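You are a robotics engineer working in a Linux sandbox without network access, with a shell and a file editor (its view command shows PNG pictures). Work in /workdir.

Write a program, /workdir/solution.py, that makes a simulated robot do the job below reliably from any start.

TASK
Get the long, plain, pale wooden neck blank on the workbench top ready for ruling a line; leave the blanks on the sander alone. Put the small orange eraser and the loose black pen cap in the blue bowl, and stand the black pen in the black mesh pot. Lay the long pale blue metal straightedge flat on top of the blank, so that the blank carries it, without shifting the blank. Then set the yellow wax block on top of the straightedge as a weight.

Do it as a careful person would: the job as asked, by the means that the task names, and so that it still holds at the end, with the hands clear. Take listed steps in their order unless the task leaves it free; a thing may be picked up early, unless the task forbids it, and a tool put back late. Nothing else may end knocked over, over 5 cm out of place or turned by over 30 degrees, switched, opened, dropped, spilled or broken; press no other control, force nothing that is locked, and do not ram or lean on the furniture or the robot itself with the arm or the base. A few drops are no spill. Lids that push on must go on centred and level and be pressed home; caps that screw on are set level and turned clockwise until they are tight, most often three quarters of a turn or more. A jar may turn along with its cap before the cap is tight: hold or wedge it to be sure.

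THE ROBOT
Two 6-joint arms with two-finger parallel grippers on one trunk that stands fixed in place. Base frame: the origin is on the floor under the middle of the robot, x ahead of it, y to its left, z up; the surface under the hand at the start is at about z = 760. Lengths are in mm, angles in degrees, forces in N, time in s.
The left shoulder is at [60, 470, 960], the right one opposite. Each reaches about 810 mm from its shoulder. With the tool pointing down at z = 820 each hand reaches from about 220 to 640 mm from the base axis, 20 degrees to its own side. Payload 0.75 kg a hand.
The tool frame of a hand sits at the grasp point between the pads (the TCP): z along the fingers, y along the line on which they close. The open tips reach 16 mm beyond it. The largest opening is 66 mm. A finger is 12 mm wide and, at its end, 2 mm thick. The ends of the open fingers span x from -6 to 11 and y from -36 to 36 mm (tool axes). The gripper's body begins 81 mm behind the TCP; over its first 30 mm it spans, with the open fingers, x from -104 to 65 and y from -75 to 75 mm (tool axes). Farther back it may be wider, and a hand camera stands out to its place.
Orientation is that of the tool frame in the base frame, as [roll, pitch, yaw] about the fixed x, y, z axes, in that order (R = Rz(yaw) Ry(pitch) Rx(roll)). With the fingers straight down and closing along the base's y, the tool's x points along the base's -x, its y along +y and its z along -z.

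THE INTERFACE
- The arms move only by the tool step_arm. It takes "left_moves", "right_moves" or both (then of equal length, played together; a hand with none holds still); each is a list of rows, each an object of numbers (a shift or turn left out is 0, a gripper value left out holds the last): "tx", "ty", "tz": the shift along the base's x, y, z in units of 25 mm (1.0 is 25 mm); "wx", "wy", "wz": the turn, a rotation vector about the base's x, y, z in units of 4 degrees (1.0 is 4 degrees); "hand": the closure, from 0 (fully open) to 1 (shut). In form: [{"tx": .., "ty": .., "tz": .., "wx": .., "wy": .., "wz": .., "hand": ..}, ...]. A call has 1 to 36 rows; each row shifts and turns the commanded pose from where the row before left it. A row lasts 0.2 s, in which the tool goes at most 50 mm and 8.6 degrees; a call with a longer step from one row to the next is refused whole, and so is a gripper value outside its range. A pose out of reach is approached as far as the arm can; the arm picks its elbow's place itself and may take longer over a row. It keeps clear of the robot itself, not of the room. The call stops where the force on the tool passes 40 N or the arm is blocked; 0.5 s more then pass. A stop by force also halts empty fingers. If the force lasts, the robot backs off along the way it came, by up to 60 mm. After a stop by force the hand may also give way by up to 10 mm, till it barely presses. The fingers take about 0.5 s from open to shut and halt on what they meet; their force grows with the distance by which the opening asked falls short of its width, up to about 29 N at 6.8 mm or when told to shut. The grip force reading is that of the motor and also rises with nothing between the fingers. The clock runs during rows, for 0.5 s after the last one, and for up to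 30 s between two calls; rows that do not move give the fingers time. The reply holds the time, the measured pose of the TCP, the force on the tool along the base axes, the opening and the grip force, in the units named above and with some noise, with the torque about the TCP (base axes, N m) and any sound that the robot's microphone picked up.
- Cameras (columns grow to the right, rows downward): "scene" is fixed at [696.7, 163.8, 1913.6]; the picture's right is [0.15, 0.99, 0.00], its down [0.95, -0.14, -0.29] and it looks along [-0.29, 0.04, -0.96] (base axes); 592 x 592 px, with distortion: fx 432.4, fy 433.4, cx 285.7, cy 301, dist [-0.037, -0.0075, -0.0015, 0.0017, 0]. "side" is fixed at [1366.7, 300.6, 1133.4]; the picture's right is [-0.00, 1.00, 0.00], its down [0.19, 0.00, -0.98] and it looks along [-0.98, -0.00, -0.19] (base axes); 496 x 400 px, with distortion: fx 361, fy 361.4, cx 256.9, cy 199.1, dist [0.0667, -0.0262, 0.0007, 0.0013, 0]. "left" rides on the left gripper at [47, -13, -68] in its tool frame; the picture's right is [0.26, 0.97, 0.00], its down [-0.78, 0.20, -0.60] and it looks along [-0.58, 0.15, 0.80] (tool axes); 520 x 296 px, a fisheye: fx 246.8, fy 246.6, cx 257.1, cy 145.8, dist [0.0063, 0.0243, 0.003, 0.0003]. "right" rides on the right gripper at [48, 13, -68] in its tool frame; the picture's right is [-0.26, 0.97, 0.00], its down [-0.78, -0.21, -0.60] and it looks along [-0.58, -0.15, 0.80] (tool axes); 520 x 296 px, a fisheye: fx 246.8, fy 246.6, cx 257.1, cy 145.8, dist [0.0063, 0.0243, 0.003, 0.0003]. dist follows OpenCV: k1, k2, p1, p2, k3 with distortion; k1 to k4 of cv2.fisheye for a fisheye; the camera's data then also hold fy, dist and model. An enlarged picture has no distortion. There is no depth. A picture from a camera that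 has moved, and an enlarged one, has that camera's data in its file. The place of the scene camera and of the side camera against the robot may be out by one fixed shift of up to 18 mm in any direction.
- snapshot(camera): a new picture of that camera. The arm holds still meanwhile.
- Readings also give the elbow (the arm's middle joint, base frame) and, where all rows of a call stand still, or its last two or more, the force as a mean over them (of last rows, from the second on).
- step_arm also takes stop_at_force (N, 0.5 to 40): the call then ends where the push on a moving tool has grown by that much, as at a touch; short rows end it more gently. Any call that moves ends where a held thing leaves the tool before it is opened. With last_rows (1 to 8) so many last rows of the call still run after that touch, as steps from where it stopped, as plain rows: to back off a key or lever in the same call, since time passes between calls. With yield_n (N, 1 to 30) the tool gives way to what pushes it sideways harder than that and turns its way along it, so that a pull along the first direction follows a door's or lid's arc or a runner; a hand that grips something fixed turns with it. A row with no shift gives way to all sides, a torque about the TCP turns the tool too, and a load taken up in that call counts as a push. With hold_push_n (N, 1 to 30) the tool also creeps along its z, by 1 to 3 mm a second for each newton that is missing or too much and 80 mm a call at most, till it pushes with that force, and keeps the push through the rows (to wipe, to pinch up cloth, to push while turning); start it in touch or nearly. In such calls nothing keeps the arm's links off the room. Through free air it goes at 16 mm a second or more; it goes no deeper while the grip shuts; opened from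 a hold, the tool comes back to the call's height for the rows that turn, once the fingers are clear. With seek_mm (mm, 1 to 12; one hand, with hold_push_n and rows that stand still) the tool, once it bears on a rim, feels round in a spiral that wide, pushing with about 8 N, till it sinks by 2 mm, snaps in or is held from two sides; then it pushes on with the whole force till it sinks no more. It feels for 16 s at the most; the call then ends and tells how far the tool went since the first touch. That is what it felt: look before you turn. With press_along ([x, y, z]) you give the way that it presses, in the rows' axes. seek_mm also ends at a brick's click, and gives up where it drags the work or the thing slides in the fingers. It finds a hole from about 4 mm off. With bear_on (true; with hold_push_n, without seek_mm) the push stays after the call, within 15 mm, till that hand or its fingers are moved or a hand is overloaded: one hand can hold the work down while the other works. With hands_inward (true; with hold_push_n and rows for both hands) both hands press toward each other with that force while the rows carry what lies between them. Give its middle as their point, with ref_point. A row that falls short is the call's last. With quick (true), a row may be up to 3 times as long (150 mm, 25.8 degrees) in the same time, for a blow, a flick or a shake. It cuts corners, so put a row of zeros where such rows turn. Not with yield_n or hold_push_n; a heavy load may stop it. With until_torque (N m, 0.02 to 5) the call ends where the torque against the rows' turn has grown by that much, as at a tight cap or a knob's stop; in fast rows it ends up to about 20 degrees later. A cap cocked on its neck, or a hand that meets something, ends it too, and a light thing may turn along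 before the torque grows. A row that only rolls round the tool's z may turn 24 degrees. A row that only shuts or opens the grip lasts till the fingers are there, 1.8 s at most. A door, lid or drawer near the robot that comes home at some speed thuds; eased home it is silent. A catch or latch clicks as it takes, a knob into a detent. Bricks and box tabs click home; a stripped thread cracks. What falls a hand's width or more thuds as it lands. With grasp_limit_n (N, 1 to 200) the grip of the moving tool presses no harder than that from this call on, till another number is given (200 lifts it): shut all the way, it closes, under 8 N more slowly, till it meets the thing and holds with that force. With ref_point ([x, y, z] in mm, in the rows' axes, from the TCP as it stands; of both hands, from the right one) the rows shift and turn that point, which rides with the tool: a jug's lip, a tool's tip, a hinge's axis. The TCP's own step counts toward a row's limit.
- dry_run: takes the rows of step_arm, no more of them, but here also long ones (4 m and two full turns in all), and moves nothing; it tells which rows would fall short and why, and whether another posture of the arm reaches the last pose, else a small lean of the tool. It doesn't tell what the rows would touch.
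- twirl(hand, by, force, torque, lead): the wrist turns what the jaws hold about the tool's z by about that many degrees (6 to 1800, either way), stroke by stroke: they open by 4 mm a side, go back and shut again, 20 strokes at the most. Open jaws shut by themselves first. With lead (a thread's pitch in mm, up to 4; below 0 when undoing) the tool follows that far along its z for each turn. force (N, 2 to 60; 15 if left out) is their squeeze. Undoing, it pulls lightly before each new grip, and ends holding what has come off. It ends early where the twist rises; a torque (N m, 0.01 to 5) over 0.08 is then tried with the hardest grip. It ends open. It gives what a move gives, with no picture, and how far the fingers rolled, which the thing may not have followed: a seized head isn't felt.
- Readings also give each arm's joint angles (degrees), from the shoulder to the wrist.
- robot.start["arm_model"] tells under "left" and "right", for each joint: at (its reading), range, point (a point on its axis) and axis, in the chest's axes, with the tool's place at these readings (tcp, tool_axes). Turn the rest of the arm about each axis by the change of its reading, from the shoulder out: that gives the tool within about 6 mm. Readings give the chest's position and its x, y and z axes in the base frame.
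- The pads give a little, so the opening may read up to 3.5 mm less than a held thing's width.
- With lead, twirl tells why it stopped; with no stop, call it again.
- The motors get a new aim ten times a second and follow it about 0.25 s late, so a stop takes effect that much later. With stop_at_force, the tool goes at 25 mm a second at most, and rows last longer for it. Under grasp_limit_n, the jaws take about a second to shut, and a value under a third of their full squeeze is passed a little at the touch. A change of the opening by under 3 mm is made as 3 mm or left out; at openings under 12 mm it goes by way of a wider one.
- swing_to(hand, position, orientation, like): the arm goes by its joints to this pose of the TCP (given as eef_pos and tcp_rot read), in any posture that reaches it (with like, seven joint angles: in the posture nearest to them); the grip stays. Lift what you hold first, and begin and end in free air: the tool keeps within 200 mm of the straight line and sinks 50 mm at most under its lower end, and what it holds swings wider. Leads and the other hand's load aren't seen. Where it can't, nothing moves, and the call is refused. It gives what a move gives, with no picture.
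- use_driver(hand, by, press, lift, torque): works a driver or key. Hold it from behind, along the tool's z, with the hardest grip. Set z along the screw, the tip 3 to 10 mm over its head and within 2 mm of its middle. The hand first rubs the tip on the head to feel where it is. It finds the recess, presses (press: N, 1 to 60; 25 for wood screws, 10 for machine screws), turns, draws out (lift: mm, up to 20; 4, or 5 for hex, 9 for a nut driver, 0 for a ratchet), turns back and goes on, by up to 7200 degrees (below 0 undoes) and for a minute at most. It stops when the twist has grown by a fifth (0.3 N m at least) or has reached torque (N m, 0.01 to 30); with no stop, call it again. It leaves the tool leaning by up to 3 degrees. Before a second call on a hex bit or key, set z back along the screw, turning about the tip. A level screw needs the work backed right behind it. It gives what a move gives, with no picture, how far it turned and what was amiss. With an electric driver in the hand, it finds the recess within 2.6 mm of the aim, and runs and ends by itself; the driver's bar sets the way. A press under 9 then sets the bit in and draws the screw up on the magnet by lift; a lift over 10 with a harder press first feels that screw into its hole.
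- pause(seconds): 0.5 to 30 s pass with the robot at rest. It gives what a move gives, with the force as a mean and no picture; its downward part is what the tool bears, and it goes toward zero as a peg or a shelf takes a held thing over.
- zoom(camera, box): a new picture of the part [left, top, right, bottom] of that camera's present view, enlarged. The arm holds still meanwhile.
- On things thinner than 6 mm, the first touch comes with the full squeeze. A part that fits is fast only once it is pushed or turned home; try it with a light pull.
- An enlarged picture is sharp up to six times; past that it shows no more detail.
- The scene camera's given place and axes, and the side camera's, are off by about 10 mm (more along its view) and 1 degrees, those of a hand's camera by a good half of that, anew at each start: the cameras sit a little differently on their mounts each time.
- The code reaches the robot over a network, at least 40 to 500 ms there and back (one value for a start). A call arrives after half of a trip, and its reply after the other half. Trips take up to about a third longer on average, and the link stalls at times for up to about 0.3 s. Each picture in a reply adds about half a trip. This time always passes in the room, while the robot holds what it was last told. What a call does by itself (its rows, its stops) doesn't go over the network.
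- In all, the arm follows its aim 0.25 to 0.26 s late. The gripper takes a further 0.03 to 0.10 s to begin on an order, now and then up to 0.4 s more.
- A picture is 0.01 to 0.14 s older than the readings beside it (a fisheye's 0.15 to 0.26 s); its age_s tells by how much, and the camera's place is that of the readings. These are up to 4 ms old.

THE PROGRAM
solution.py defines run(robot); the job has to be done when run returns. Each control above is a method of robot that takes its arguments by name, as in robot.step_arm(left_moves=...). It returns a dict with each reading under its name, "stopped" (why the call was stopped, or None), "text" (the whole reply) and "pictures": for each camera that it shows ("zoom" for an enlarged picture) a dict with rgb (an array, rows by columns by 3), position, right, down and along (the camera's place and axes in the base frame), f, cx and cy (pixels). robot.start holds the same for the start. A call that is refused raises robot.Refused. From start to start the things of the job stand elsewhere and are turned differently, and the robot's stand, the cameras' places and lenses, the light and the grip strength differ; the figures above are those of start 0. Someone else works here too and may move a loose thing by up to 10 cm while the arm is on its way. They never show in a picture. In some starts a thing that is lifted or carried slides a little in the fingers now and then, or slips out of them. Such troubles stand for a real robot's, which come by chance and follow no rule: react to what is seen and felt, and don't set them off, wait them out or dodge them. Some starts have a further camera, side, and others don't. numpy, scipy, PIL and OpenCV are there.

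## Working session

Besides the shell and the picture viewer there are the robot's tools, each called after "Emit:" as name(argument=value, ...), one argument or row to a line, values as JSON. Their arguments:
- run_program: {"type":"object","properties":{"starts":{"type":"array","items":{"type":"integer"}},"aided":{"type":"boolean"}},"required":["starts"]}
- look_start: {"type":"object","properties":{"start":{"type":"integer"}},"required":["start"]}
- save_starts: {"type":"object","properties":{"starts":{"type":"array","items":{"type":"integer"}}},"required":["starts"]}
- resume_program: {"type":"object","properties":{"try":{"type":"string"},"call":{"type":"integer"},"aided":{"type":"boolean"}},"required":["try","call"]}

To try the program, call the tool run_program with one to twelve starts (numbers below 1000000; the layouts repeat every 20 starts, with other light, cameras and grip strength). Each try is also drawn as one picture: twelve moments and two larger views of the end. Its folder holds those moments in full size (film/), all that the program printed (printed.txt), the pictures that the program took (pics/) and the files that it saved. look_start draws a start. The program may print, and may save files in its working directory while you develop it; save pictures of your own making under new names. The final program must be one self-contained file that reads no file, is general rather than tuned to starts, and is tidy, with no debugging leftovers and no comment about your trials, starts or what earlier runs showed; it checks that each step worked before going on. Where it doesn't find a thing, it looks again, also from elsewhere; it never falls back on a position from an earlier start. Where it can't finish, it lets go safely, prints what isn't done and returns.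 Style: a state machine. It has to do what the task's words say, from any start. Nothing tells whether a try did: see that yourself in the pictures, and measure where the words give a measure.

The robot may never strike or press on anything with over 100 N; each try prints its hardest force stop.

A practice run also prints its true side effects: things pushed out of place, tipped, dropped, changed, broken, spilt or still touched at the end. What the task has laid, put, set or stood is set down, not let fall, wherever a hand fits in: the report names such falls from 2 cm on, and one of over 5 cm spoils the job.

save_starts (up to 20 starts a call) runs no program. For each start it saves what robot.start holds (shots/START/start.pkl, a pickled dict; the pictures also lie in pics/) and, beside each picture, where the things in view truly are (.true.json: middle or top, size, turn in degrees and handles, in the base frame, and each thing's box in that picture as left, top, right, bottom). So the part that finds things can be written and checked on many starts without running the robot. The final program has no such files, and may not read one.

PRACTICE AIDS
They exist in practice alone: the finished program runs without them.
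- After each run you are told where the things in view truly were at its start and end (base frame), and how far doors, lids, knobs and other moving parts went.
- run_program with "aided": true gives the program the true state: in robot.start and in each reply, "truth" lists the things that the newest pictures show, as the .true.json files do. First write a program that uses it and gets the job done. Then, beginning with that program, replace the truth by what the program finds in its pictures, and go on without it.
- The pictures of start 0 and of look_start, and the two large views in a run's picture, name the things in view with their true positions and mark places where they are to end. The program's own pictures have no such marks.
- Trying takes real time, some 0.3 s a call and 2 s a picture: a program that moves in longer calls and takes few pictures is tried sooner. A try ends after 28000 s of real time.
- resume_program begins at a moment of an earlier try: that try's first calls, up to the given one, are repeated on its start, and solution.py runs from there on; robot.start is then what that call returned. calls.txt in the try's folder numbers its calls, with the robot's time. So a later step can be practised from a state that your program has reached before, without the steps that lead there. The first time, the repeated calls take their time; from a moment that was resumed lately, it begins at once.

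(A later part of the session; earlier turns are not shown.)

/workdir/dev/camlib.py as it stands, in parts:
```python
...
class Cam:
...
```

Emit:
run_program(
  starts=[0],
  aided=true,
)

```text
start 0: the program ran to its end; ended at 12 s after 14 calls; force stops 0; side effects: none; picture: runs/002_start0/film.png
truly, at the start (base frame, mm): eraser middle [398.0, 211.0, 788.0], turned 0.0 degrees; parts bowl middle [583.0, 211.0, 785.0], turned -76.0 degrees; pen cap middle [394.0, -42.0, 787.0], turned -87.0 degrees; ballpoint pen middle [388.0, 80.0, 786.0], turned 1.0 degrees; pen pot middle [536.0, -94.0, 809.0], turned 142.0 degrees; straightedge middle [328.0, 400.0, 771.0], turned -90.0 degrees; long neck blank middle [400.0, 330.0, 771.0], turned -90.0 degrees; wax block middle [612.0, 339.0, 771.0], turned -106.0 degrees; idler roller middle [267.0, -273.0, 995.0], slid to 0.0 (shut 0.0, open 6.0); belt tension lever middle [497.0, -213.0, 997.0], turned to 0.0 degrees (shut 0.0, open 60.0); sander cord middle [333.0, -149.0, 754.0]; shaped neck middle [491.0, -289.0, 1085.0], turned -4.0 degrees; motor pulley middle [496.0, -209.0, 853.0], turned to -0.0 degrees (shut 0.0, open 360.0); rough neck blank middle [491.0, -292.0, 1045.0], turned -4.0 degrees; tracking knob middle [281.0, -357.0, 995.0], turned to -0.0 degrees (shut -270.0, open 270.0); sander switch middle [350.0, -291.0, 796.0], turned to -0.0 degrees (shut 0.0, open 50.0)
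truly, at the end (base frame, mm): eraser middle [398.0, 211.0, 788.0], turned 0.0 degrees; parts bowl middle [583.0, 211.0, 785.0], turned -76.0 degrees; pen cap middle [394.0, -42.0, 787.0], turned -87.0 degrees; ballpoint pen middle [388.0, 80.0, 786.0], turned 1.0 degrees; pen pot middle [536.0, -94.0, 809.0], turned 142.0 degrees; straightedge middle [328.0, 400.0, 771.0], turned -90.0 degrees; long neck blank middle [400.0, 330.0, 771.0], turned -90.0 degrees; wax block middle [612.0, 339.0, 771.0], turned -106.0 degrees; idler roller middle [267.0, -273.0, 995.0], slid to 0.0 (shut 0.0, open 6.0); prop block middle [729.0, 218.0, 782.0], turned -51.0 degrees; tracking knob middle [281.0, -357.0, 995.0], turned to -0.0 degrees (shut -270.0, open 270.0); sander cord middle [333.0, -149.0, 754.0]; shaped neck middle [491.0, -289.0, 1085.0], turned -4.0 degrees; sander plug middle [300.0, -130.0, 685.0], turned -90.0 degrees; belt tension lever middle [497.0, -213.0, 997.0], turned to 0.0 degrees (shut 0.0, open 60.0); rough neck blank middle [491.0, -292.0, 1045.0], turned -4.0 degrees
truly, parts that move: idler roller slides from 0 (shut) to 6 (open) mm: 0 at the start, 0 to 0 on the way, 0 at the end; belt tension lever turns from 0 (shut) to 60 (open) degrees: 0 at the start, 0 to 0 on the way, 0 at the end; motor pulley turns from 0 (shut) to 360 (open) degrees: -0 at the start, -0 to -0 on the way, -0 at the end; tracking knob turns from -270 (shut) to 270 (open) degrees: -0 at the start, -0 to -0 on the way, -0 at the end; sander switch turns from 0 (shut) to 50 (open) degrees: -0 at the start, -0 to -0 on the way, -0 at the end
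eef_pos: [151.0, -67.6, 1136.4]
right_tcp_rot: [-178.8, -0.1, 179.8]
right_force: [3.6, 14.0, 4.9]
right_mean force: [4.05, 14.69, 5.89]
right_wrist_torque: [0.28, 0.04, 0.03]
right_finger_gap: 65.9
right_grasp_force: 0.1
right_joint angles: [77.3, 14.8, 0.0, 55.4, -0.2, 111.0, 77.4]
right_elbow: [89.0, -339.0, 1235.0]
left joints allow a turn about the tool's z of: [210.0, -130.0]
chest position: [-0.0, -0.0, 959.9]
chest axes: [[1.0, 0.0, 0.0], [0.0, 1.0, 0.0], [0.0, 0.0, 1.0]]
## m3 {}
time: 10.7
left_eef_pos: [397.5, 211.7, 852.8]
left_tcp_rot: [179.9, 0.1, -179.8]
left_force: [0.9, -0.1, 4.4]
left_mean force: [-0.31, 0.64, 4.44]
left_wrist_torque: [0.08, 0.24, 0.06]
left_finger_gap: 0.0
left_grasp_force: 22.8
left_joint angles: [37.5, 23.0, 0.0, 99.4, -0.2, 57.7, 37.7]
left_elbow: [196.0, 365.0, 1213.0]
right_eef_pos: [150.9, -67.8, 1136.5]
right_tcp_rot: [-178.8, -0.1, 179.8]
right_force: [3.9, 13.7, 5.3]
right_mean force: [3.69, 13.53, 5.32]
right_wrist_torque: [0.25, 0.0, 0.07]
right_finger_gap: 65.9
right_grasp_force: 0.1
right_joint angles: [77.3, 14.8, 0.0, 55.4, -0.2, 111.0, 77.4]
right_elbow: [89.0, -339.0, 1235.0]
left joints allow a turn about the tool's z of: [210.0, -130.0]
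chest position: [-0.0, -0.0, 959.9]
chest axes: [[1.0, 0.0, 0.0], [0.0, 1.0, 0.0], [0.0, 0.0, 1.0]]
## pause {}
time: 11.7
left_eef_pos: [397.4, 211.7, 852.3]
left_tcp_rot: [179.8, 0.1, -179.8]
left_force: [1.2, 0.1, 4.0]
left_mean force: [0.39, 0.26, 4.26]
left_wrist_torque: [0.05, 0.2, 0.03]
left_finger_gap: 0.0
left_grasp_force: 22.2
left_joint angles: [37.5, 23.0, 0.0, 99.4, -0.2, 57.7, 37.7]
left_elbow: [196.0, 365.0, 1213.0]
right_eef_pos: [150.8, -67.9, 1136.7]
right_tcp_rot: [-178.8, -0.1, 179.8]
right_force: [4.2, 12.8, 3.8]
right_mean force: [3.77, 13.25, 4.88]
right_wrist_torque: [0.26, -0.01, 0.04]
right_finger_gap: 65.9
right_grasp_force: 0.0
right_joint angles: [77.3, 14.8, 0.0, 55.4, -0.2, 111.0, 77.4]
right_elbow: [89.0, -339.0, 1235.0]
chest position: [-0.0, -0.0, 959.9]
chest axes: [[1.0, 0.0, 0.0], [0.0, 1.0, 0.0], [0.0, 0.0, 1.0]]
## zoomleft {'zoom': (520, 520, 3)}
0.49 times; it has an f, cx and cy of its own
## zoomscene {'zoom': (592, 592, 3)}
0.95 times; it has an f, cx and cy of its own
## dry {}
left hand would fall short: row 5, 6 (row 5: joint 2 at its end (1 is at the shoulder); short by 8.0 mm and 0.0 degrees; no clear posture reaches the last pose from here; it does with the tool turned by [-21.0, -21.0, 0.0] degrees about the base axes)
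```

```bash
cd /workdir; ls -R runs/002_start0; cat runs/002_start0/calls.txt; grep -v "^right_\|^chest" runs/002_start0/printed.txt | head -120
```

```text
runs/002_start0:
calls.txt
film
film.png
log.pkl
pics
printed.txt
solution.py

runs/002_start0/film:
00_0s.png
01_0s.png
02_6s.png
03_6s.png
04_6s.png
05_6s.png
06_11s.png
07_11s.png
08_11s.png
09_11s.png
10_12s.png
11_12s.png

runs/002_start0/pics:
000_left.json
000_left.png
000_right.json
000_right.png
000_scene.json
000_scene.png
000_side.json
000_side.png
001_zoom.json
001_zoom.png
002_zoom.json
002_zoom.png
008_left.json
008_left.png
014_zoom.json
014_zoom.png
015_zoom.json
015_zoom.png
1 0.1 s zoom
2 0.2 s zoom
3 2.2 s step_arm
4 4.4 s step_arm
5 5.6 s step_arm
6 6.8 s step_arm
7 6.8 s snapshot
8 7.9 s step_arm
9 9.3 s step_arm
10 10.7 s step_arm
11 11.7 s pause
12 11.8 s zoom
13 11.9 s zoom
14 12.0 s dry_run
## start {'scene': (592, 592, 3), 'right': (296, 520, 3), 'left': (296, 520, 3), 'side': (400, 496, 3)}
time: 0.0
left_eef_pos: [348.8, 366.9, 1066.3]
left_tcp_rot: [179.9, -0.4, 180.0]
left_force: [-0.5, -0.7, 0.2]
left_wrist_torque: [0.02, 0.06, 0.0]
left_finger_gap: 65.9
left_grasp_force: 0.2
left_joint angles: [19.6, -9.7, 0.0, 99.6, 0.0, 90.6, 19.5]
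left_elbow: [67.9, 467.1, 1265.7]
## zoomscene {'zoom': (592, 592, 3)}
3.45 times; it has an f, cx and cy of its own
## zoomleft {'zoom': (520, 520, 3)}
1.82 times; it has an f, cx and cy of its own
## right away {}
time: 2.2
left_eef_pos: [348.9, 367.2, 1066.2]
left_tcp_rot: [179.8, -0.4, 180.0]
left_force: [1.3, 0.6, 0.2]
left_wrist_torque: [-0.05, 0.09, -0.06]
left_finger_gap: 65.9
left_grasp_force: 0.1
left_joint angles: [19.6, -9.7, 0.0, 99.7, -0.1, 90.5, 19.6]
left_elbow: [67.9, 467.1, 1265.7]
right joints allow a turn about the tool's z of: [90.0, -250.0]
## m1 {}
time: 4.4
left_eef_pos: [394.2, 216.6, 903.0]
left_tcp_rot: [179.4, -0.5, -179.9]
left_force: [-10.5, 9.7, 0.1]
left_wrist_torque: [0.19, 0.37, 0.02]
left_finger_gap: 65.9
left_grasp_force: 0.0
left_joint angles: [37.3, 18.0, 0.0, 96.5, -0.2, 66.3, 37.4]
left_elbow: [178.9, 380.1, 1227.0]
left joints allow a turn about the tool's z of: [210.0, -130.0]
## m0 {}
time: 5.6
left_eef_pos: [394.6, 215.5, 902.6]
left_tcp_rot: [179.4, -0.4, -179.9]
left_force: [-10.9, 9.8, 1.0]
left_mean force: [-11.03, 9.4, 0.6]
left_wrist_torque: [0.21, 0.41, 0.02]
left_finger_gap: 65.9
left_grasp_force: 0.1
left_joint angles: [37.3, 18.1, 0.0, 96.4, -0.2, 66.2, 37.4]
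left_elbow: [178.9, 379.1, 1227.0]
left joints allow a turn about the tool's z of: [210.0, -130.0]
## m0 {}
time: 6.8
left_eef_pos: [394.9, 215.2, 902.8]
left_tcp_rot: [179.4, -0.4, -180.0]
left_force: [-10.0, 7.7, 1.6]
left_mean force: [-10.13, 8.35, 1.05]
left_wrist_torque: [0.2, 0.37, -0.03]
left_finger_gap: 65.9
left_grasp_force: 0.0
left_joint angles: [37.3, 18.1, 0.0, 96.3, -0.2, 66.2, 37.4]
left_elbow: [178.9, 379.1, 1227.0]
left joints allow a turn about the tool's z of: [210.0, -130.0]
## snap {'left': (296, 520, 3)}
taken
## m2 {}
time: 7.9
left_eef_pos: [398.5, 211.5, 855.0]
left_tcp_rot: [179.9, 0.1, -179.9]
left_force: [3.0, -1.9, 6.4]
left_wrist_torque: [0.34, 0.27, -0.05]
left_finger_gap: 65.9
left_grasp_force: 0.0
left_joint angles: [37.4, 22.8, 0.0, 99.1, -0.1, 58.1, 37.6]
left_elbow: [195.8, 366.0, 1213.0]
left joints allow a turn about the tool's z of: [210.0, -130.0]
## m3 {}
time: 9.3
left_eef_pos: [397.9, 211.9, 853.1]
left_tcp_rot: [179.8, 0.2, -179.8]
left_force: [3.1, -1.8, 5.5]
left_mean force: [3.16, -1.51, 6.26]
left_wrist_torque: [0.23, 0.39, 0.03]
left_finger_gap: 33.0
left_grasp_force: 0.1
left_joint angles: [37.5, 22.9, 0.0, 99.4, -0.3, 57.7, 37.8]
left_elbow: [196.0, 365.0, 1213.0]
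left joints allow a turn about the tool's z of: [210.0, -130.0]
## m3 {}
time: 10.7
left_eef_pos: [397.5, 211.7, 852.8]
left_tcp_rot: [179.9, 0.1, -179.8]
left_force: [0.9, -0.1, 4.4]
left_mean force: [-0.31, 0.64, 4.44]
left_wrist_torque: [0.08, 0.24, 0.06]
left_finger_gap: 0.0
left_grasp_force: 22.8
left_joint angles: [37.5, 23.0, 0.0, 99.4, -0.2, 57.7, 37.7]
left_elbow: [196.0, 365.0, 1213.0]
left joints allow a turn about the tool's z of: [210.0, -130.0]
## pause {}
time: 11.7
left_eef_pos: [397.4, 211.7, 852.3]
left_tcp_rot: [179.8, 0.1, -179.8]
left_force: [1.2, 0.1, 4.0]
left_mean force: [0.39, 0.26, 4.26]
left_wrist_torque: [0.05, 0.2, 0.03]
left_finger_gap: 0.0
left_grasp_force: 22.2
left_joint angles: [37.5, 23.0, 0.0, 99.4, -0.2, 57.7, 37.7]
left_elbow: [196.0, 365.0, 1213.0]
## zoomleft {'zoom': (520, 520, 3)}
0.49 times; it has an f, cx and cy of its own
## zoomscene {'zoom': (592, 592, 3)}
0.95 times; it has an f, cx and cy of its own
## dry {}
left hand would fall short: row 5, 6 (row 5: joint 2 at its end (1 is at the shoulder); short by 8.0 mm and 0.0 degrees; no clear posture reaches the last pose from here; it does with the tool turned by [-21.0, -21.0, 0.0] degrees about the base axes)
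```

View /workdir/runs/002_start0/film.png

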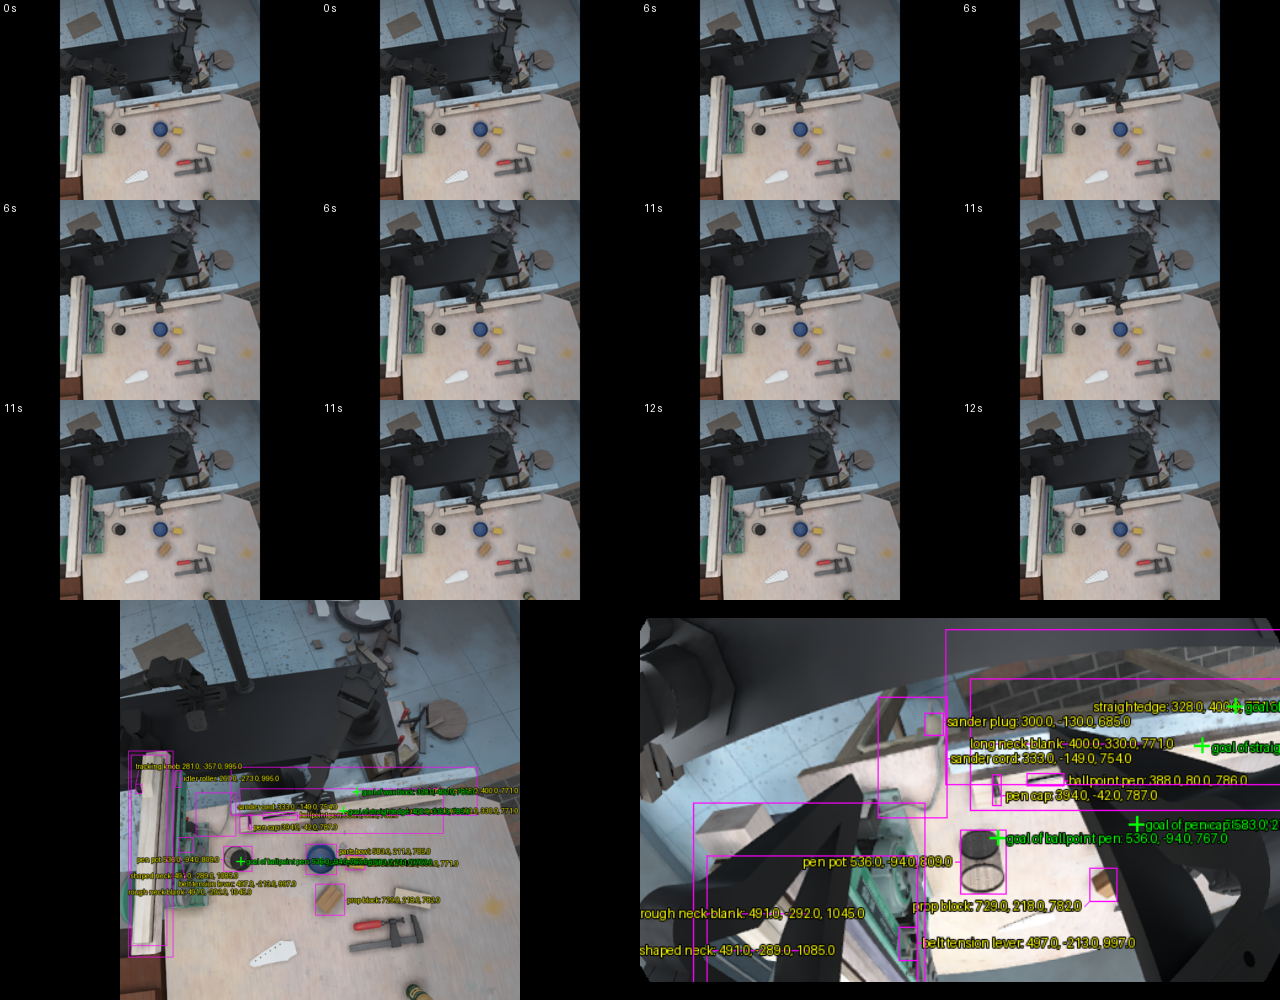

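```bash
cd /workdir; cat runs/002_start0/pics/00[12]_zoom.json; echo; cat runs/002_start0/pics/01*_zoom.json; python3 -c "
import cv2, numpy as np
d='runs/002_start0/pics/'
a=cv2.imread(d+'001_zoom.png'); b=cv2.resize(cv2.imread(d+'002_zoom.png'),(592,592)); c=cv2.resize(cv2.imread(d+'008_left.png'),(1040,592)); e=cv2.resize(cv2.imread(d+'014_zoom.png'),(592,592))
top=np.hstack([a,b,np.zeros((592,448,3),np.uint8)]); bot=np.hstack([c,e])
cv2.imwrite('view/a.png',np.vstack([top,bot]))
"
```

```text
{"position": [696.7, 163.8, 1913.6], "right": [0.1473, 0.9891, 0.0], "down": [0.9458, -0.1409, -0.2926], "along": [-0.2894, 0.0431, -0.9562], "f": 1491.9, "cx": 473.3, "cy": 107.5, "age_s": 0.037}{"position": [300.8, 355.1, 1134.3], "right": [-0.2562, 0.9666, 0.0033], "down": [0.78, 0.2047, 0.5912], "along": [0.5708, 0.1541, -0.8065], "f": 450.4, "cx": 265.0, "cy": 294.3, "age_s": 0.164}
{"position": [349.0, 199.4, 919.8], "right": [-0.2589, 0.9659, 0.0016], "down": [0.7743, 0.2066, 0.5981], "along": [0.5774, 0.1562, -0.8014], "f": 121.2, "cx": 259.8, "cy": 259.8, "age_s": 0.159}{"position": [696.7, 163.8, 1913.6], "right": [0.1473, 0.9891, 0.0], "down": [0.9458, -0.1409, -0.2926], "along": [-0.2894, 0.0431, -0.9562], "f": 411.9, "cx": 286.6, "cy": 299.8, "age_s": 0.038}
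```

View /workdir/view/a.png

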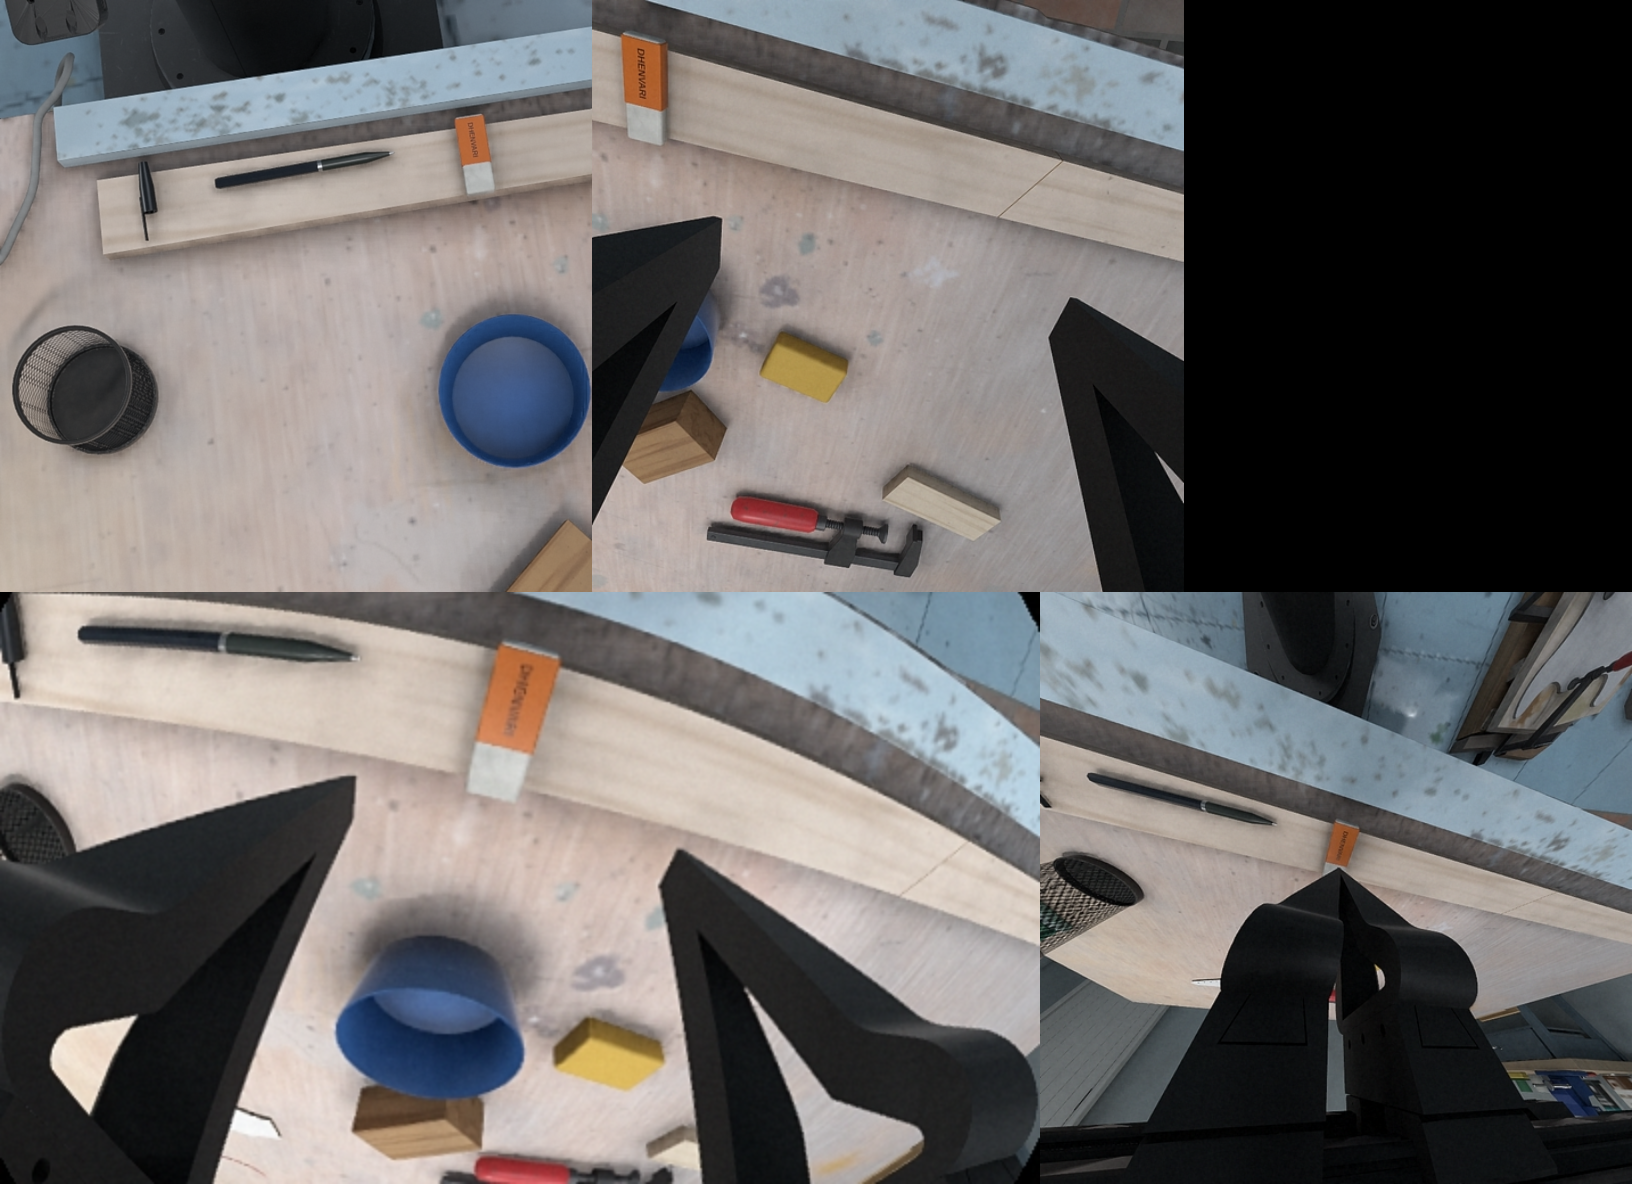

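```bash
cd /workdir; cat > solution.py <<'EOF'
import numpy as np, pickle, time
from scipy.spatial.transform import Rotation as Rot
LOG=[]
R0=np.diag([-1.,1,-1])
def keep(tag,r):
    LOG.append((tag,r))
    if r.get('stopped'): print('##',tag,r['stopped'])
    return r
def rows(d,w=(0,0,0),step=35,turn=8,hand=None,rest=0):
    d=np.array(d,float); w=np.array(w,float)
    n=int(max(1,np.ceil(np.linalg.norm(d)/step),np.ceil(np.linalg.norm(w)/turn)))
    row=dict(tx=d[0]/25/n,ty=d[1]/25/n,tz=d[2]/25/n,wx=w[0]/4/n,wy=w[1]/4/n,wz=w[2]/4/n)
    if hand is not None: row['hand']=hand
    return [dict(row) for _ in range(n)]+[{'tx':0.0} for _ in range(rest)]
def proj(p,P):
    q=np.array([p['right'],p['down'],p['along']])@(np.array(P)-p['position']); return q[:2]/q[2]*p['f']+[p['cx'],p['cy']]
def pose(yaw,lean=0,az=0):
    ax=np.array([np.sin(np.radians(az)),-np.cos(np.radians(az)),0])
    return Rot.from_rotvec(ax*np.radians(lean)).as_matrix()@Rot.from_euler('z',yaw,degrees=True).as_matrix()@R0
def run(robot):
    s=keep('start',robot.start)
    st={'p':np.array(s['left_eef_pos']),'R':Rot.from_euler('xyz',s['left_tcp_rot'],degrees=True).as_matrix()}
    def go(p,R,hand=None):
        w=np.degrees(Rot.from_matrix(R@st['R'].T).as_rotvec())
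        r=robot.step_arm(left_moves=rows(np.array(p)-st['p'],w,hand=hand,rest=3))
        st['p']=np.array(p,float); st['R']=R
        r['cmd']=(st['p'],R)
        print(p,r['left_eef_pos'],r['left_tcp_rot'],r['left_joint angles'],r['left_force'],r['stopped'])
        return keep('move',r)
    def zoom(cam,P,half):
        p=s['pictures'][cam]; u,v=proj(p,P); h=half*p['f']/np.linalg.norm(np.array(P)-p['position'])
        H,W=p['rgb'].shape[:2]
        u=np.clip(u,h,W-h); v=np.clip(v,h,H-h)
        return keep('zoom'+cam,robot.zoom(camera=cam,box=[int(u-h),int(v-h),int(u+h),int(v+h)]))
    try:
        if s['right_eef_pos'][1]>-200: keep('right away',robot.step_arm(right_moves=rows([-140,-60,100])))
        go([200,250,1150],pose(-45)); go([100,200,1150],pose(-70))
        keep('scene',robot.snapshot(camera='scene'))
        for y in (30,330,680): zoom('scene',[500,y,760],240)
        go([300,300,1100],pose(0))
        for p,R in [([420,300,1050],pose(0)),([420,300,950],pose(0)),([400,210,880],pose(0)),([400,380,860],pose(0)),([400,600,900],pose(0)),
                    ([330,400,900],pose(-90)),([330,400,840],pose(-90)),([400,400,860],pose(-90)),([400,400,900],pose(0)),([330,400,900],pose(90)),([400,400,860],pose(90)),
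                    ([520,380,900],pose(0)),([520,380,860],pose(-45)),([540,200,920],pose(-30)),([450,100,950],pose(-50,20,-50)),([394,-20,860],pose(0,20,-57)),([394,-20,900],pose(0,30,0)),
                    ([388,110,880],pose(-90,20,-90)),([388,110,900],pose(-90)),([420,300,950],pose(0)),([388,140,900],pose(90,20,-90)),([420,300,950],pose(0))]:
            go(p,R); keep('left',robot.snapshot(camera='left'))
        zoom('side',[420,300,1050],190)
        go([420,300,950],pose(90)); zoom('side',[420,300,1050],190); zoom('scene',[420,300,1050],190)
    finally:
        pickle.dump(LOG,open('log.pkl','wb'))
EOF
```

```text
(no output)
```

Emit:
run_program(
  starts=[0,1,3],
  aided=true,
)

```text
start 0: the program ran to its end; ended at 74 s after 56 calls; force stops 0; side effects: none; picture: runs/003_start0/film.png
truly, at the start (base frame, mm): eraser middle [398.0, 211.0, 788.0], turned 0.0 degrees; parts bowl middle [583.0, 211.0, 785.0], turned -76.0 degrees; pen cap middle [394.0, -42.0, 787.0], turned -87.0 degrees; ballpoint pen middle [388.0, 80.0, 786.0], turned 1.0 degrees; pen pot middle [536.0, -94.0, 809.0], turned 142.0 degrees; straightedge middle [328.0, 400.0, 771.0], turned -90.0 degrees; long neck blank middle [400.0, 330.0, 771.0], turned -90.0 degrees; wax block middle [612.0, 339.0, 771.0], turned -106.0 degrees; idler roller middle [267.0, -273.0, 995.0], slid to 0.0 (shut 0.0, open 6.0); belt tension lever middle [497.0, -213.0, 997.0], turned to 0.0 degrees (shut 0.0, open 60.0); sander cord middle [333.0, -149.0, 754.0]; shaped neck middle [491.0, -289.0, 1085.0], turned -4.0 degrees; motor pulley middle [496.0, -209.0, 853.0], turned to -0.0 degrees (shut 0.0, open 360.0); rough neck blank middle [491.0, -292.0, 1045.0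], turned -4.0 degrees; tracking knob middle [281.0, -357.0, 995.0], turned to -0.0 degrees (shut -270.0, open 270.0); sander switch middle [350.0, -291.0, 796.0], turned to -0.0 degrees (shut 0.0, open 50.0)
truly, at the end (base frame, mm): eraser middle [398.0, 211.0, 788.0], turned 0.0 degrees; parts bowl middle [583.0, 211.0, 785.0], turned -76.0 degrees; pen cap middle [394.0, -42.0, 787.0], turned -87.0 degrees; ballpoint pen middle [388.0, 80.0, 786.0], turned 1.0 degrees; pen pot middle [536.0, -94.0, 809.0], turned 142.0 degrees; straightedge middle [328.0, 400.0, 771.0], turned -90.0 degrees; long neck blank middle [400.0, 330.0, 771.0], turned -90.0 degrees; wax block middle [612.0, 339.0, 771.0], turned -106.0 degrees; idler roller middle [267.0, -273.0, 995.0], slid to 0.0 (shut 0.0, open 6.0); tracking knob middle [281.0, -357.0, 995.0], turned to -0.0 degrees (shut -270.0, open 270.0); prop block middle [729.0, 218.0, 782.0], turned -51.0 degrees; shaped neck middle [491.0, -289.0, 1085.0], turned -4.0 degrees; belt tension lever middle [497.0, -213.0, 997.0], turned to 0.0 degrees (shut 0.0, open 60.0); rough neck blank middle [491.0, -292.0, 1045.0], turned -4.0 degrees; sander cord middle [333.0, -149.0, 754.0]
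truly, parts that move: idler roller slides from 0 (shut) to 6 (open) mm: 0 at the start, 0 to 0 on the way, 0 at the end; belt tension lever turns from 0 (shut) to 60 (open) degrees: 0 at the start, 0 to 0 on the way, 0 at the end; motor pulley turns from 0 (shut) to 360 (open) degrees: -0 at the start, -0 to -0 on the way, -0 at the end; tracking knob turns from -270 (shut) to 270 (open) degrees: -0 at the start, -0 to -0 on the way, -0 at the end; sander switch turns from 0 (shut) to 50 (open) degrees: -0 at the start, -0 to -0 on the way, -0 at the end; bar clamp screw turns from -1800 (shut) to 1710 (open) degrees: 0 at the start, 0 to 0 on the way, 0 at the end; bar clamp pad slides from -20 (shut) to 19 (open) mm: 0 at the start, 0 to 0 on the way, 0 at the end; bar clamp jaw slides from -29 (shut) to 133 (open) mm: 0 at the start, 0 to 0 on the way, 0 at the end
None
[400, 380, 860] [396.0, 382.5, 850.4] [179.7, -1.3, 179.9] [14.6, 12.0, 0.0, 117.5, 0.0, 51.8, 14.4] [15.1, -4.1, -4.5] None
[400, 600, 900] [395.1, 598.0, 900.4] [-179.5, 0.1, 179.9] [-21.2, 7.6, 0.0, 112.2, 0.5, 60.2, -21.5] [-12.3, -5.1, -2.0] None
[330, 400, 900] [326.9, 401.4, 897.9] [-178.1, 0.2, 90.7] [13.9, -5.2, 0.0, 128.9, 0.7, 58.1, -75.9] [13.4, -1.9, -1.5] None
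[330, 400, 840] [327.9, 400.7, 845.4] [-179.5, 0.8, 90.0] [13.9, 1.4, 0.0, 133.9, 1.2, 44.9, -77.0] [2.4, -0.3, 7.9] None
[400, 400, 860] [396.1, 398.9, 861.2] [-179.1, 0.8, 90.1] [11.4, 9.8, 0.0, 118.2, 1.1, 52.8, -79.2] [-12.3, 1.9, -0.9] None
[400, 400, 900] [394.8, 400.6, 889.6] [179.7, -1.3, 179.9] [11.7, 6.7, 0.0, 115.9, 0.0, 58.8, 11.6] [3.6, 0.1, -9.7] None
[330, 400, 900] [330.2, 399.7, 897.5] [178.8, 0.9, -90.1] [15.0, -4.7, 0.0, 128.4, -0.6, 57.7, 105.2] [13.8, -2.1, -3.4] None
[400, 400, 860] [397.0, 400.9, 862.2] [179.3, 0.7, -90.0] [11.9, 9.8, 0.0, 118.0, -0.7, 53.1, 102.2] [-9.0, 1.0, 2.7] None
[520, 380, 900] [518.0, 378.8, 898.8] [179.9, -0.1, -179.9] [11.3, 26.2, 0.0, 84.1, -0.1, 69.8, 11.4] [-18.5, 2.5, -1.5] None
[520, 380, 860] [519.4, 378.9, 861.9] [-179.5, 0.5, 135.3] [11.0, 29.1, 0.0, 86.8, 0.7, 64.0, -34.1] [2.0, -0.7, 5.6] None
[540, 200, 920] [535.4, 201.2, 917.3] [-179.7, 0.2, 150.1] [29.4, 42.5, 0.0, 52.1, 0.3, 85.3, -0.6] [-23.3, 14.0, -4.5] None
[450, 100, 950] [449.2, 99.8, 926.5] [-179.2, 17.9, 130.4] [42.5, 26.9, 0.0, 79.3, 3.6, 56.2, -8.8] [18.2, -15.9, 0.2] None
[394, -20, 860] [391.5, -14.3, 854.7] [-164.1, 10.8, -178.3] [55.7, 40.5, 0.0, 70.1, -0.2, 50.2, 56.0] [-10.8, 17.3, 0.9] None
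[394, -20, 900] [393.5, -17.0, 895.4] [179.5, 30.0, 179.8] [64.4, 43.4, 0.0, 59.8, -29.6, 66.3, 73.9] [-10.5, 23.0, -0.8] None
[388, 110, 880] [383.2, 111.8, 864.5] [-178.0, 19.4, 90.4] [41.5, 25.3, 0.0, 95.3, 20.7, 49.5, -60.6] [3.4, -3.9, -6.2] None
[388, 110, 900] [385.9, 113.1, 896.3] [-179.2, 0.5, 90.0] [47.2, 29.5, 0.0, 79.1, 1.0, 71.6, -43.2] [-12.7, 15.7, -1.0] None
[420, 300, 950] [420.7, 298.6, 938.7] [179.5, -0.9, 179.7] [25.5, 12.1, 0.0, 97.9, 0.0, 71.1, 25.2] [15.2, -7.8, -2.0] None
[388, 140, 900] [387.4, 140.8, 902.1] [-179.8, -18.8, -90.1] [39.0, 18.6, 0.0, 97.9, 18.3, 52.6, 119.1] [1.6, -0.7, 6.9] None
[420, 300, 950] [421.3, 298.1, 938.6] [179.5, -1.1, -179.7] [25.4, 12.4, 0.0, 97.5, 0.1, 71.4, 25.6] [16.1, -7.5, -2.3] None
[420, 300, 950] [418.4, 299.5, 940.0] [178.3, 1.5, -90.1] [25.8, 12.3, 0.0, 97.4, -0.7, 72.5, 115.9] [-1.9, 1.4, -4.9] None

start 1: the program ran to its end; ended at 76 s after 56 calls; force stops 0; side effects: none; picture: runs/003_start1/film.png
truly, at the start (base frame, mm): eraser middle [398.0, 211.0, 788.0], turned 0.0 degrees; parts bowl middle [571.0, 189.0, 785.0], turned 169.0 degrees; pen cap middle [394.0, -42.0, 787.0], turned -87.0 degrees; ballpoint pen middle [388.0, 80.0, 786.0], turned 1.0 degrees; pen pot middle [505.0, -45.0, 809.0], turned 106.0 degrees; straightedge middle [328.0, 400.0, 771.0], turned -90.0 degrees; long neck blank middle [400.0, 330.0, 771.0], turned -90.0 degrees; wax block middle [495.0, 369.0, 771.0], turned -127.0 degrees; idler roller middle [267.0, -273.0, 995.0], slid to 0.0 (shut 0.0, open 6.0); belt tension lever middle [497.0, -213.0, 997.0], turned to 0.0 degrees (shut 0.0, open 60.0); sander cord middle [333.0, -149.0, 754.0]; shaped neck middle [491.0, -289.0,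 1085.0], turned -4.0 degrees; motor pulley middle [496.0, -209.0, 853.0], turned to -0.0 degrees (shut 0.0, open 360.0); rough neck blank middle [491.0, -292.0, 1045.0], turned -4.0 degrees; sander plug middle [300.0, -130.0, 685.0], turned -90.0 degrees; sander switch middle [350.0, -291.0, 796.0], turned to -0.0 degrees (shut 0.0, open 50.0)
truly, at the end (base frame, mm): eraser middle [398.0, 211.0, 788.0], turned 0.0 degrees; parts bowl middle [571.0, 189.0, 785.0], turned 169.0 degrees; pen cap middle [394.0, -42.0, 787.0], turned -87.0 degrees; ballpoint pen middle [388.0, 80.0, 786.0], turned 1.0 degrees; pen pot middle [505.0, -45.0, 809.0], turned 106.0 degrees; straightedge middle [328.0, 400.0, 771.0], turned -90.0 degrees; long neck blank middle [400.0, 330.0, 771.0], turned -90.0 degrees; wax block middle [533.0, 331.0, 771.0], turned -123.0 degrees; idler roller middle [267.0, -273.0, 995.0], slid to 0.0 (shut 0.0, open 6.0); prop block middle [729.0, 218.0, 782.0], turned -51.0 degrees; shaped neck middle [491.0, -289.0, 1085.0], turned -4.0 degrees; belt tension lever middle [497.0, -213.0, 997.0], turned to 0.0 degrees (shut 0.0, open 60.0); rough neck blank middle [491.0, -292.0, 1045.0], turned -4.0 degrees; sander cord middle [333.0, -149.0, 754.0]
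truly, parts that move: idler roller slides from 0 (shut) to 6 (open) mm: 0 at the start, 0 to 0 on the way, 0 at the end; belt tension lever turns from 0 (shut) to 60 (open) degrees: 0 at the start, 0 to 0 on the way, 0 at the end; motor pulley turns from 0 (shut) to 360 (open) degrees: -0 at the start, -0 to -0 on the way, -0 at the end; sander switch turns from 0 (shut) to 50 (open) degrees: -0 at the start, -0 to -0 on the way, -0 at the end; bar clamp screw turns from -1800 (shut) to 1710 (open) degrees: 0 at the start, 0 to 0 on the way, 0 at the end; bar clamp pad slides from -20 (shut) to 19 (open) mm: 0 at the start, 0 to 0 on the way, 0 at the end; bar clamp jaw slides from -29 (shut) to 133 (open) mm: 0 at the start, 0 to 0 on the way, 0 at the end
one
[400, 380, 860] [396.2, 381.4, 852.6] [179.7, -1.4, -179.9] [14.7, 11.9, 0.0, 117.2, 0.1, 52.4, 14.7] [14.7, -4.7, -3.9] None
[400, 600, 900] [396.7, 597.7, 899.6] [-179.5, 0.0, -179.9] [-21.0, 8.0, 0.0, 111.9, 0.6, 60.3, -21.2] [-11.6, -5.6, -2.5] None
[330, 400, 900] [329.4, 399.1, 896.5] [-178.2, 0.4, 90.3] [14.2, -4.5, 0.0, 128.6, 0.9, 57.6, -76.1] [12.8, -2.9, -5.2] None
[330, 400, 840] [330.7, 398.6, 845.0] [-179.4, 0.8, 90.1] [14.2, 2.0, 0.0, 133.2, 1.2, 45.2, -76.6] [0.5, -1.0, 7.6] None
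[400, 400, 860] [395.6, 399.2, 861.1] [-179.0, 0.8, 90.2] [11.3, 9.8, 0.0, 118.2, 1.2, 52.8, -79.2] [-13.5, 0.5, -0.9] None
[400, 400, 900] [394.3, 401.3, 888.1] [179.9, -1.7, -179.9] [11.5, 7.0, 0.0, 115.9, 0.2, 58.8, 11.4] [0.6, 1.1, -9.6] None
[330, 400, 900] [328.8, 400.7, 896.1] [179.0, 1.2, -90.0] [15.0, -4.9, 0.0, 129.0, -1.0, 57.2, 105.5] [13.3, -2.2, -2.0] None
[400, 400, 860] [394.4, 400.5, 859.8] [179.3, 1.0, -90.0] [12.2, 9.7, 0.0, 118.7, -1.0, 52.5, 102.7] [-12.3, 1.7, 3.0] None
[520, 380, 900] [516.5, 378.9, 897.1] [-179.8, 0.2, -179.7] [11.2, 25.9, 0.0, 85.1, 0.2, 68.8, 11.4] [-16.6, 2.5, -1.7] None
[520, 380, 860] [518.6, 378.9, 861.3] [-179.5, 0.5, 135.0] [11.0, 29.1, 0.0, 87.1, 0.7, 63.7, -34.4] [3.8, -0.6, 6.0] None
[540, 200, 920] [538.2, 200.8, 914.2] [-179.7, -0.2, 150.1] [29.3, 43.6, 0.0, 50.6, 0.3, 86.0, -0.7] [-23.3, 14.0, -3.7] None
[450, 100, 950] [450.0, 100.0, 931.1] [-179.1, 17.9, 130.6] [42.4, 26.7, 0.0, 78.7, 3.6, 57.0, -8.7] [15.8, -13.5, 0.5] None
[394, -20, 860] [390.7, -15.3, 853.5] [-163.9, 10.7, -178.7] [55.7, 40.8, 0.0, 70.0, 0.2, 50.0, 55.4] [-9.6, 15.5, 2.2] None
[394, -20, 900] [392.6, -18.3, 893.5] [179.5, 30.1, 179.7] [64.6, 43.6, 0.0, 59.9, -29.9, 66.1, 74.2] [-9.7, 22.5, 0.2] None
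[388, 110, 880] [384.0, 111.5, 862.7] [-177.9, 19.2, 90.8] [41.5, 25.6, 0.0, 95.1, 20.6, 49.4, -60.2] [6.3, -6.0, -5.9] None
[388, 110, 900] [386.8, 111.9, 896.4] [-179.2, 0.2, 90.3] [47.3, 29.9, 0.0, 78.4, 0.7, 72.1, -42.6] [-12.5, 14.5, -0.9] None
[420, 300, 950] [420.2, 297.4, 937.9] [179.7, -1.0, 179.6] [25.5, 12.2, 0.0, 97.9, 0.2, 71.0, 25.0] [14.0, -6.8, -2.3] None
[388, 140, 900] [389.0, 141.3, 900.5] [-179.9, -18.8, -90.0] [38.8, 18.9, 0.0, 97.8, 18.4, 52.5, 118.8] [2.4, -0.3, 5.4] None
[420, 300, 950] [420.7, 298.4, 937.2] [179.6, -1.2, -179.7] [25.3, 12.4, 0.0, 97.8, 0.2, 71.1, 25.5] [11.3, -7.4, -2.9] None
[420, 300, 950] [417.9, 299.8, 937.6] [178.4, 1.7, -90.1] [25.8, 12.3, 0.0, 97.9, -0.8, 72.0, 116.0] [-0.1, 0.5, -6.5] None

start 3: the program ran to its end; ended at 84 s after 55 calls; force stops 0; side effects: none; picture: runs/003_start3/film.png
truly, at the start (base frame, mm): eraser middle [398.0, 211.0, 788.0], turned 0.0 degrees; parts bowl middle [501.0, 267.0, 785.0], turned -92.0 degrees; pen cap middle [394.0, -42.0, 787.0], turned -87.0 degrees; ballpoint pen middle [388.0, 80.0, 786.0], turned 1.0 degrees; pen pot middle [544.0, 22.0, 809.0], turned 6.0 degrees; straightedge middle [328.0, 400.0, 771.0], turned -90.0 degrees; long neck blank middle [400.0, 330.0, 771.0], turned -90.0 degrees; wax block middle [509.0, 425.0, 771.0], turned 65.0 degrees; tracking knob middle [281.0, -357.0, 995.0], turned to -0.0 degrees (shut -270.0, open 270.0); shaped neck middle [491.0, -289.0, 1085.0], turned -4.0 degrees; rough neck blank middle [491.0, -292.0, 1045.0], turned -4.0 degrees; idler roller middle [267.0, -273.0, 995.0], slid to 0.0 (shut 0.0, open 6.0); disc table middle [632.0, -430.0, 976.0], turned to 0.0 degrees (shut 0.0,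 open 45.0); belt tension lever middle [497.0, -213.0, 997.0], turned to 0.0 degrees (shut 0.0, open 60.0); sanding disc middle [640.0, -307.0, 995.0], turned to -0.0 degrees (shut 0.0, open 360.0); sander switch middle [350.0, -291.0, 796.0], turned to -0.0 degrees (shut 0.0, open 50.0)
truly, at the end (base frame, mm): eraser middle [398.0, 211.0, 788.0], turned 0.0 degrees; parts bowl middle [501.0, 267.0, 785.0], turned -92.0 degrees; pen cap middle [394.0, -42.0, 787.0], turned -87.0 degrees; ballpoint pen middle [388.0, 80.0, 786.0], turned 1.0 degrees; pen pot middle [544.0, 22.0, 809.0], turned 6.0 degrees; straightedge middle [328.0, 400.0, 771.0], turned -90.0 degrees; long neck blank middle [400.0, 330.0, 771.0], turned -90.0 degrees; wax block middle [509.0, 425.0, 771.0], turned 65.0 degrees; tracking knob middle [281.0, -357.0, 995.0], turned to -0.0 degrees (shut -270.0, open 270.0); shaped neck middle [491.0, -289.0, 1085.0], turned -4.0 degrees; rough neck blank middle [491.0, -292.0, 1045.0], turned -4.0 degrees; idler roller middle [267.0, -273.0, 995.0], slid to 0.0 (shut 0.0, open 6.0); disc table middle [632.0, -430.0, 976.0], turned to 0.0 degrees (shut 0.0, open 45.0); belt tension lever middle [497.0, -213.0, 997.0], turned to 0.0 degrees (shut 0.0, open 60.0); sanding disc middle [640.0, -307.0, 995.0], turned to -0.0 degrees (shut 0.0, open 360.0); sander switch middle [350.0, -291.0, 796.0], turned to -0.0 degrees (shut 0.0, open 50.0)
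truly, parts that move: tracking knob turns from -270 (shut) to 270 (open) degrees: -0 at the start, -0 to -0 on the way, -0 at the end; idler roller slides from 0 (shut) to 6 (open) mm: 0 at the start, 0 to 0 on the way, 0 at the end; disc table turns from 0 (shut) to 45 (open) degrees: 0 at the start, 0 to 0 on the way, 0 at the end; belt tension lever turns from 0 (shut) to 60 (open) degrees: 0 at the start, 0 to 0 on the way, 0 at the end; sanding disc turns from 0 (shut) to 360 (open) degrees: -0 at the start, -0 to -0 on the way, -0 at the end; sander switch turns from 0 (shut) to 50 (open) degrees: -0 at the start, -0 to -0 on the way, -0 at the end; motor pulley turns from 0 (shut) to 360 (open) degrees: -0 at the start, -0 to -0 on the way, -0 at the end
 None
[400, 380, 860] [394.5, 380.4, 850.6] [179.7, -1.1, 180.0] [15.0, 11.8, 0.0, 117.9, 0.0, 51.6, 14.9] [13.9, -4.9, -3.7] None
[400, 600, 900] [396.2, 597.2, 898.6] [-179.6, 0.0, -180.0] [-21.0, 8.0, 0.0, 112.2, 0.5, 60.0, -21.3] [-11.2, -5.6, -2.3] None
[330, 400, 900] [327.6, 400.2, 897.5] [-178.1, 0.4, 90.3] [14.0, -5.0, 0.0, 128.8, 0.9, 57.9, -76.2] [11.6, -2.1, -4.1] None
[330, 400, 840] [329.5, 399.6, 845.3] [-179.3, 0.5, 90.3] [14.1, 1.8, 0.0, 133.4, 0.9, 45.3, -76.3] [2.3, -0.1, 6.4] None
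[400, 400, 860] [396.5, 399.3, 858.6] [-178.7, 0.6, 90.2] [11.4, 10.3, 0.0, 118.0, 1.0, 52.8, -79.1] [-12.2, 0.4, 0.0] None
[400, 400, 900] [393.2, 401.3, 889.3] [180.0, -1.7, 179.8] [11.4, 6.6, 0.0, 116.1, 0.4, 59.0, 11.0] [-1.4, 0.3, -8.9] None
[330, 400, 900] [328.2, 400.2, 896.7] [179.0, 1.0, -90.2] [15.1, -5.1, 0.0, 129.1, -0.8, 57.2, 105.3] [13.9, -3.2, -1.3] None
[400, 400, 860] [394.5, 398.9, 859.2] [179.5, 0.8, -90.0] [12.4, 9.7, 0.0, 118.7, -0.8, 52.2, 102.8] [-12.4, 1.9, 1.7] None
[520, 380, 900] [515.9, 379.6, 897.0] [-179.9, -0.2, 179.9] [11.2, 26.0, 0.0, 84.8, 0.2, 69.4, 10.9] [-14.5, 2.0, 0.8] None
[520, 380, 860] [516.9, 379.7, 859.3] [-179.3, 0.2, 135.1] [10.8, 29.1, 0.0, 87.4, 0.8, 63.8, -34.4] [-8.0, 1.0, 1.7] None
[540, 200, 920] [535.9, 202.3, 914.8] [-179.5, -0.2, 150.0] [29.2, 43.0, 0.0, 51.7, 0.5, 85.6, -0.9] [-24.5, 14.2, -4.2] None
[450, 100, 950] [449.6, 101.8, 928.9] [-179.4, 17.8, 130.5] [42.3, 26.6, 0.0, 79.4, 3.3, 56.6, -8.7] [16.0, -14.4, 0.2] None
[394, -20, 860] [391.8, -17.3, 853.2] [-163.7, 10.6, -178.4] [55.7, 41.2, 0.0, 69.2, 0.3, 50.2, 55.6] [-9.3, 14.3, 1.8] None
[394, -20, 900] [393.2, -16.7, 894.6] [179.5, 29.7, 179.5] [64.3, 43.3, 0.0, 60.1, -29.4, 66.0, 73.5] [-9.7, 21.6, -1.0] None
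[388, 110, 880] [382.8, 111.7, 864.2] [-178.0, 19.2, 90.4] [41.6, 25.4, 0.0, 95.2, 20.5, 49.7, -60.4] [5.7, -7.0, -5.1] None
[388, 110, 900] [385.6, 112.9, 895.9] [-179.0, -0.1, 90.1] [47.4, 29.9, 0.0, 78.4, 0.7, 72.4, -42.8] [-12.5, 15.4, -1.9] None
[420, 300, 950] [420.3, 298.4, 937.9] [179.6, -1.2, 179.7] [25.4, 12.2, 0.0, 97.8, 0.2, 71.2, 24.9] [12.0, -6.4, -1.5] None
[388, 140, 900] [388.9, 141.0, 900.8] [-179.8, -19.1, -90.1] [38.7, 18.8, 0.0, 98.0, 18.8, 52.3, 118.5] [2.3, -1.0, 5.9] None
[420, 300, 950] [419.2, 297.6, 938.0] [179.7, -1.2, -179.6] [25.5, 12.1, 0.0, 98.0, 0.3, 71.2, 25.7] [14.8, -8.1, 0.4] None
[420, 300, 950] [416.5, 301.4, 939.2] [178.4, 1.5, -90.2] [25.6, 11.8, 0.0, 98.2, -0.7, 72.1, 115.6] [0.3, 0.6, -3.6] None
```

```bash
cd /workdir/dev; cat > v1.py <<'EOF'
from camlib import *
ims=[]
for st in (0,3):
    L=pickle.load(open(f'../runs/003_start{st}/log.pkl','rb'))
    row=[]
    last=None
    for tag,r in L[-5:]:
        if tag=='move': last=r
        if tag.startswith('zoom'):
            p=r['pictures']['zoom']; c=Cam(p); im=cv2.resize(p['rgb'][...,::-1],(592,592)); row.append(im)
    ims.append(np.hstack(row))
cv2.imwrite('../view/a.png',np.vstack(ims))
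EOF
python3 v1.py
```

```text
(no output)
```

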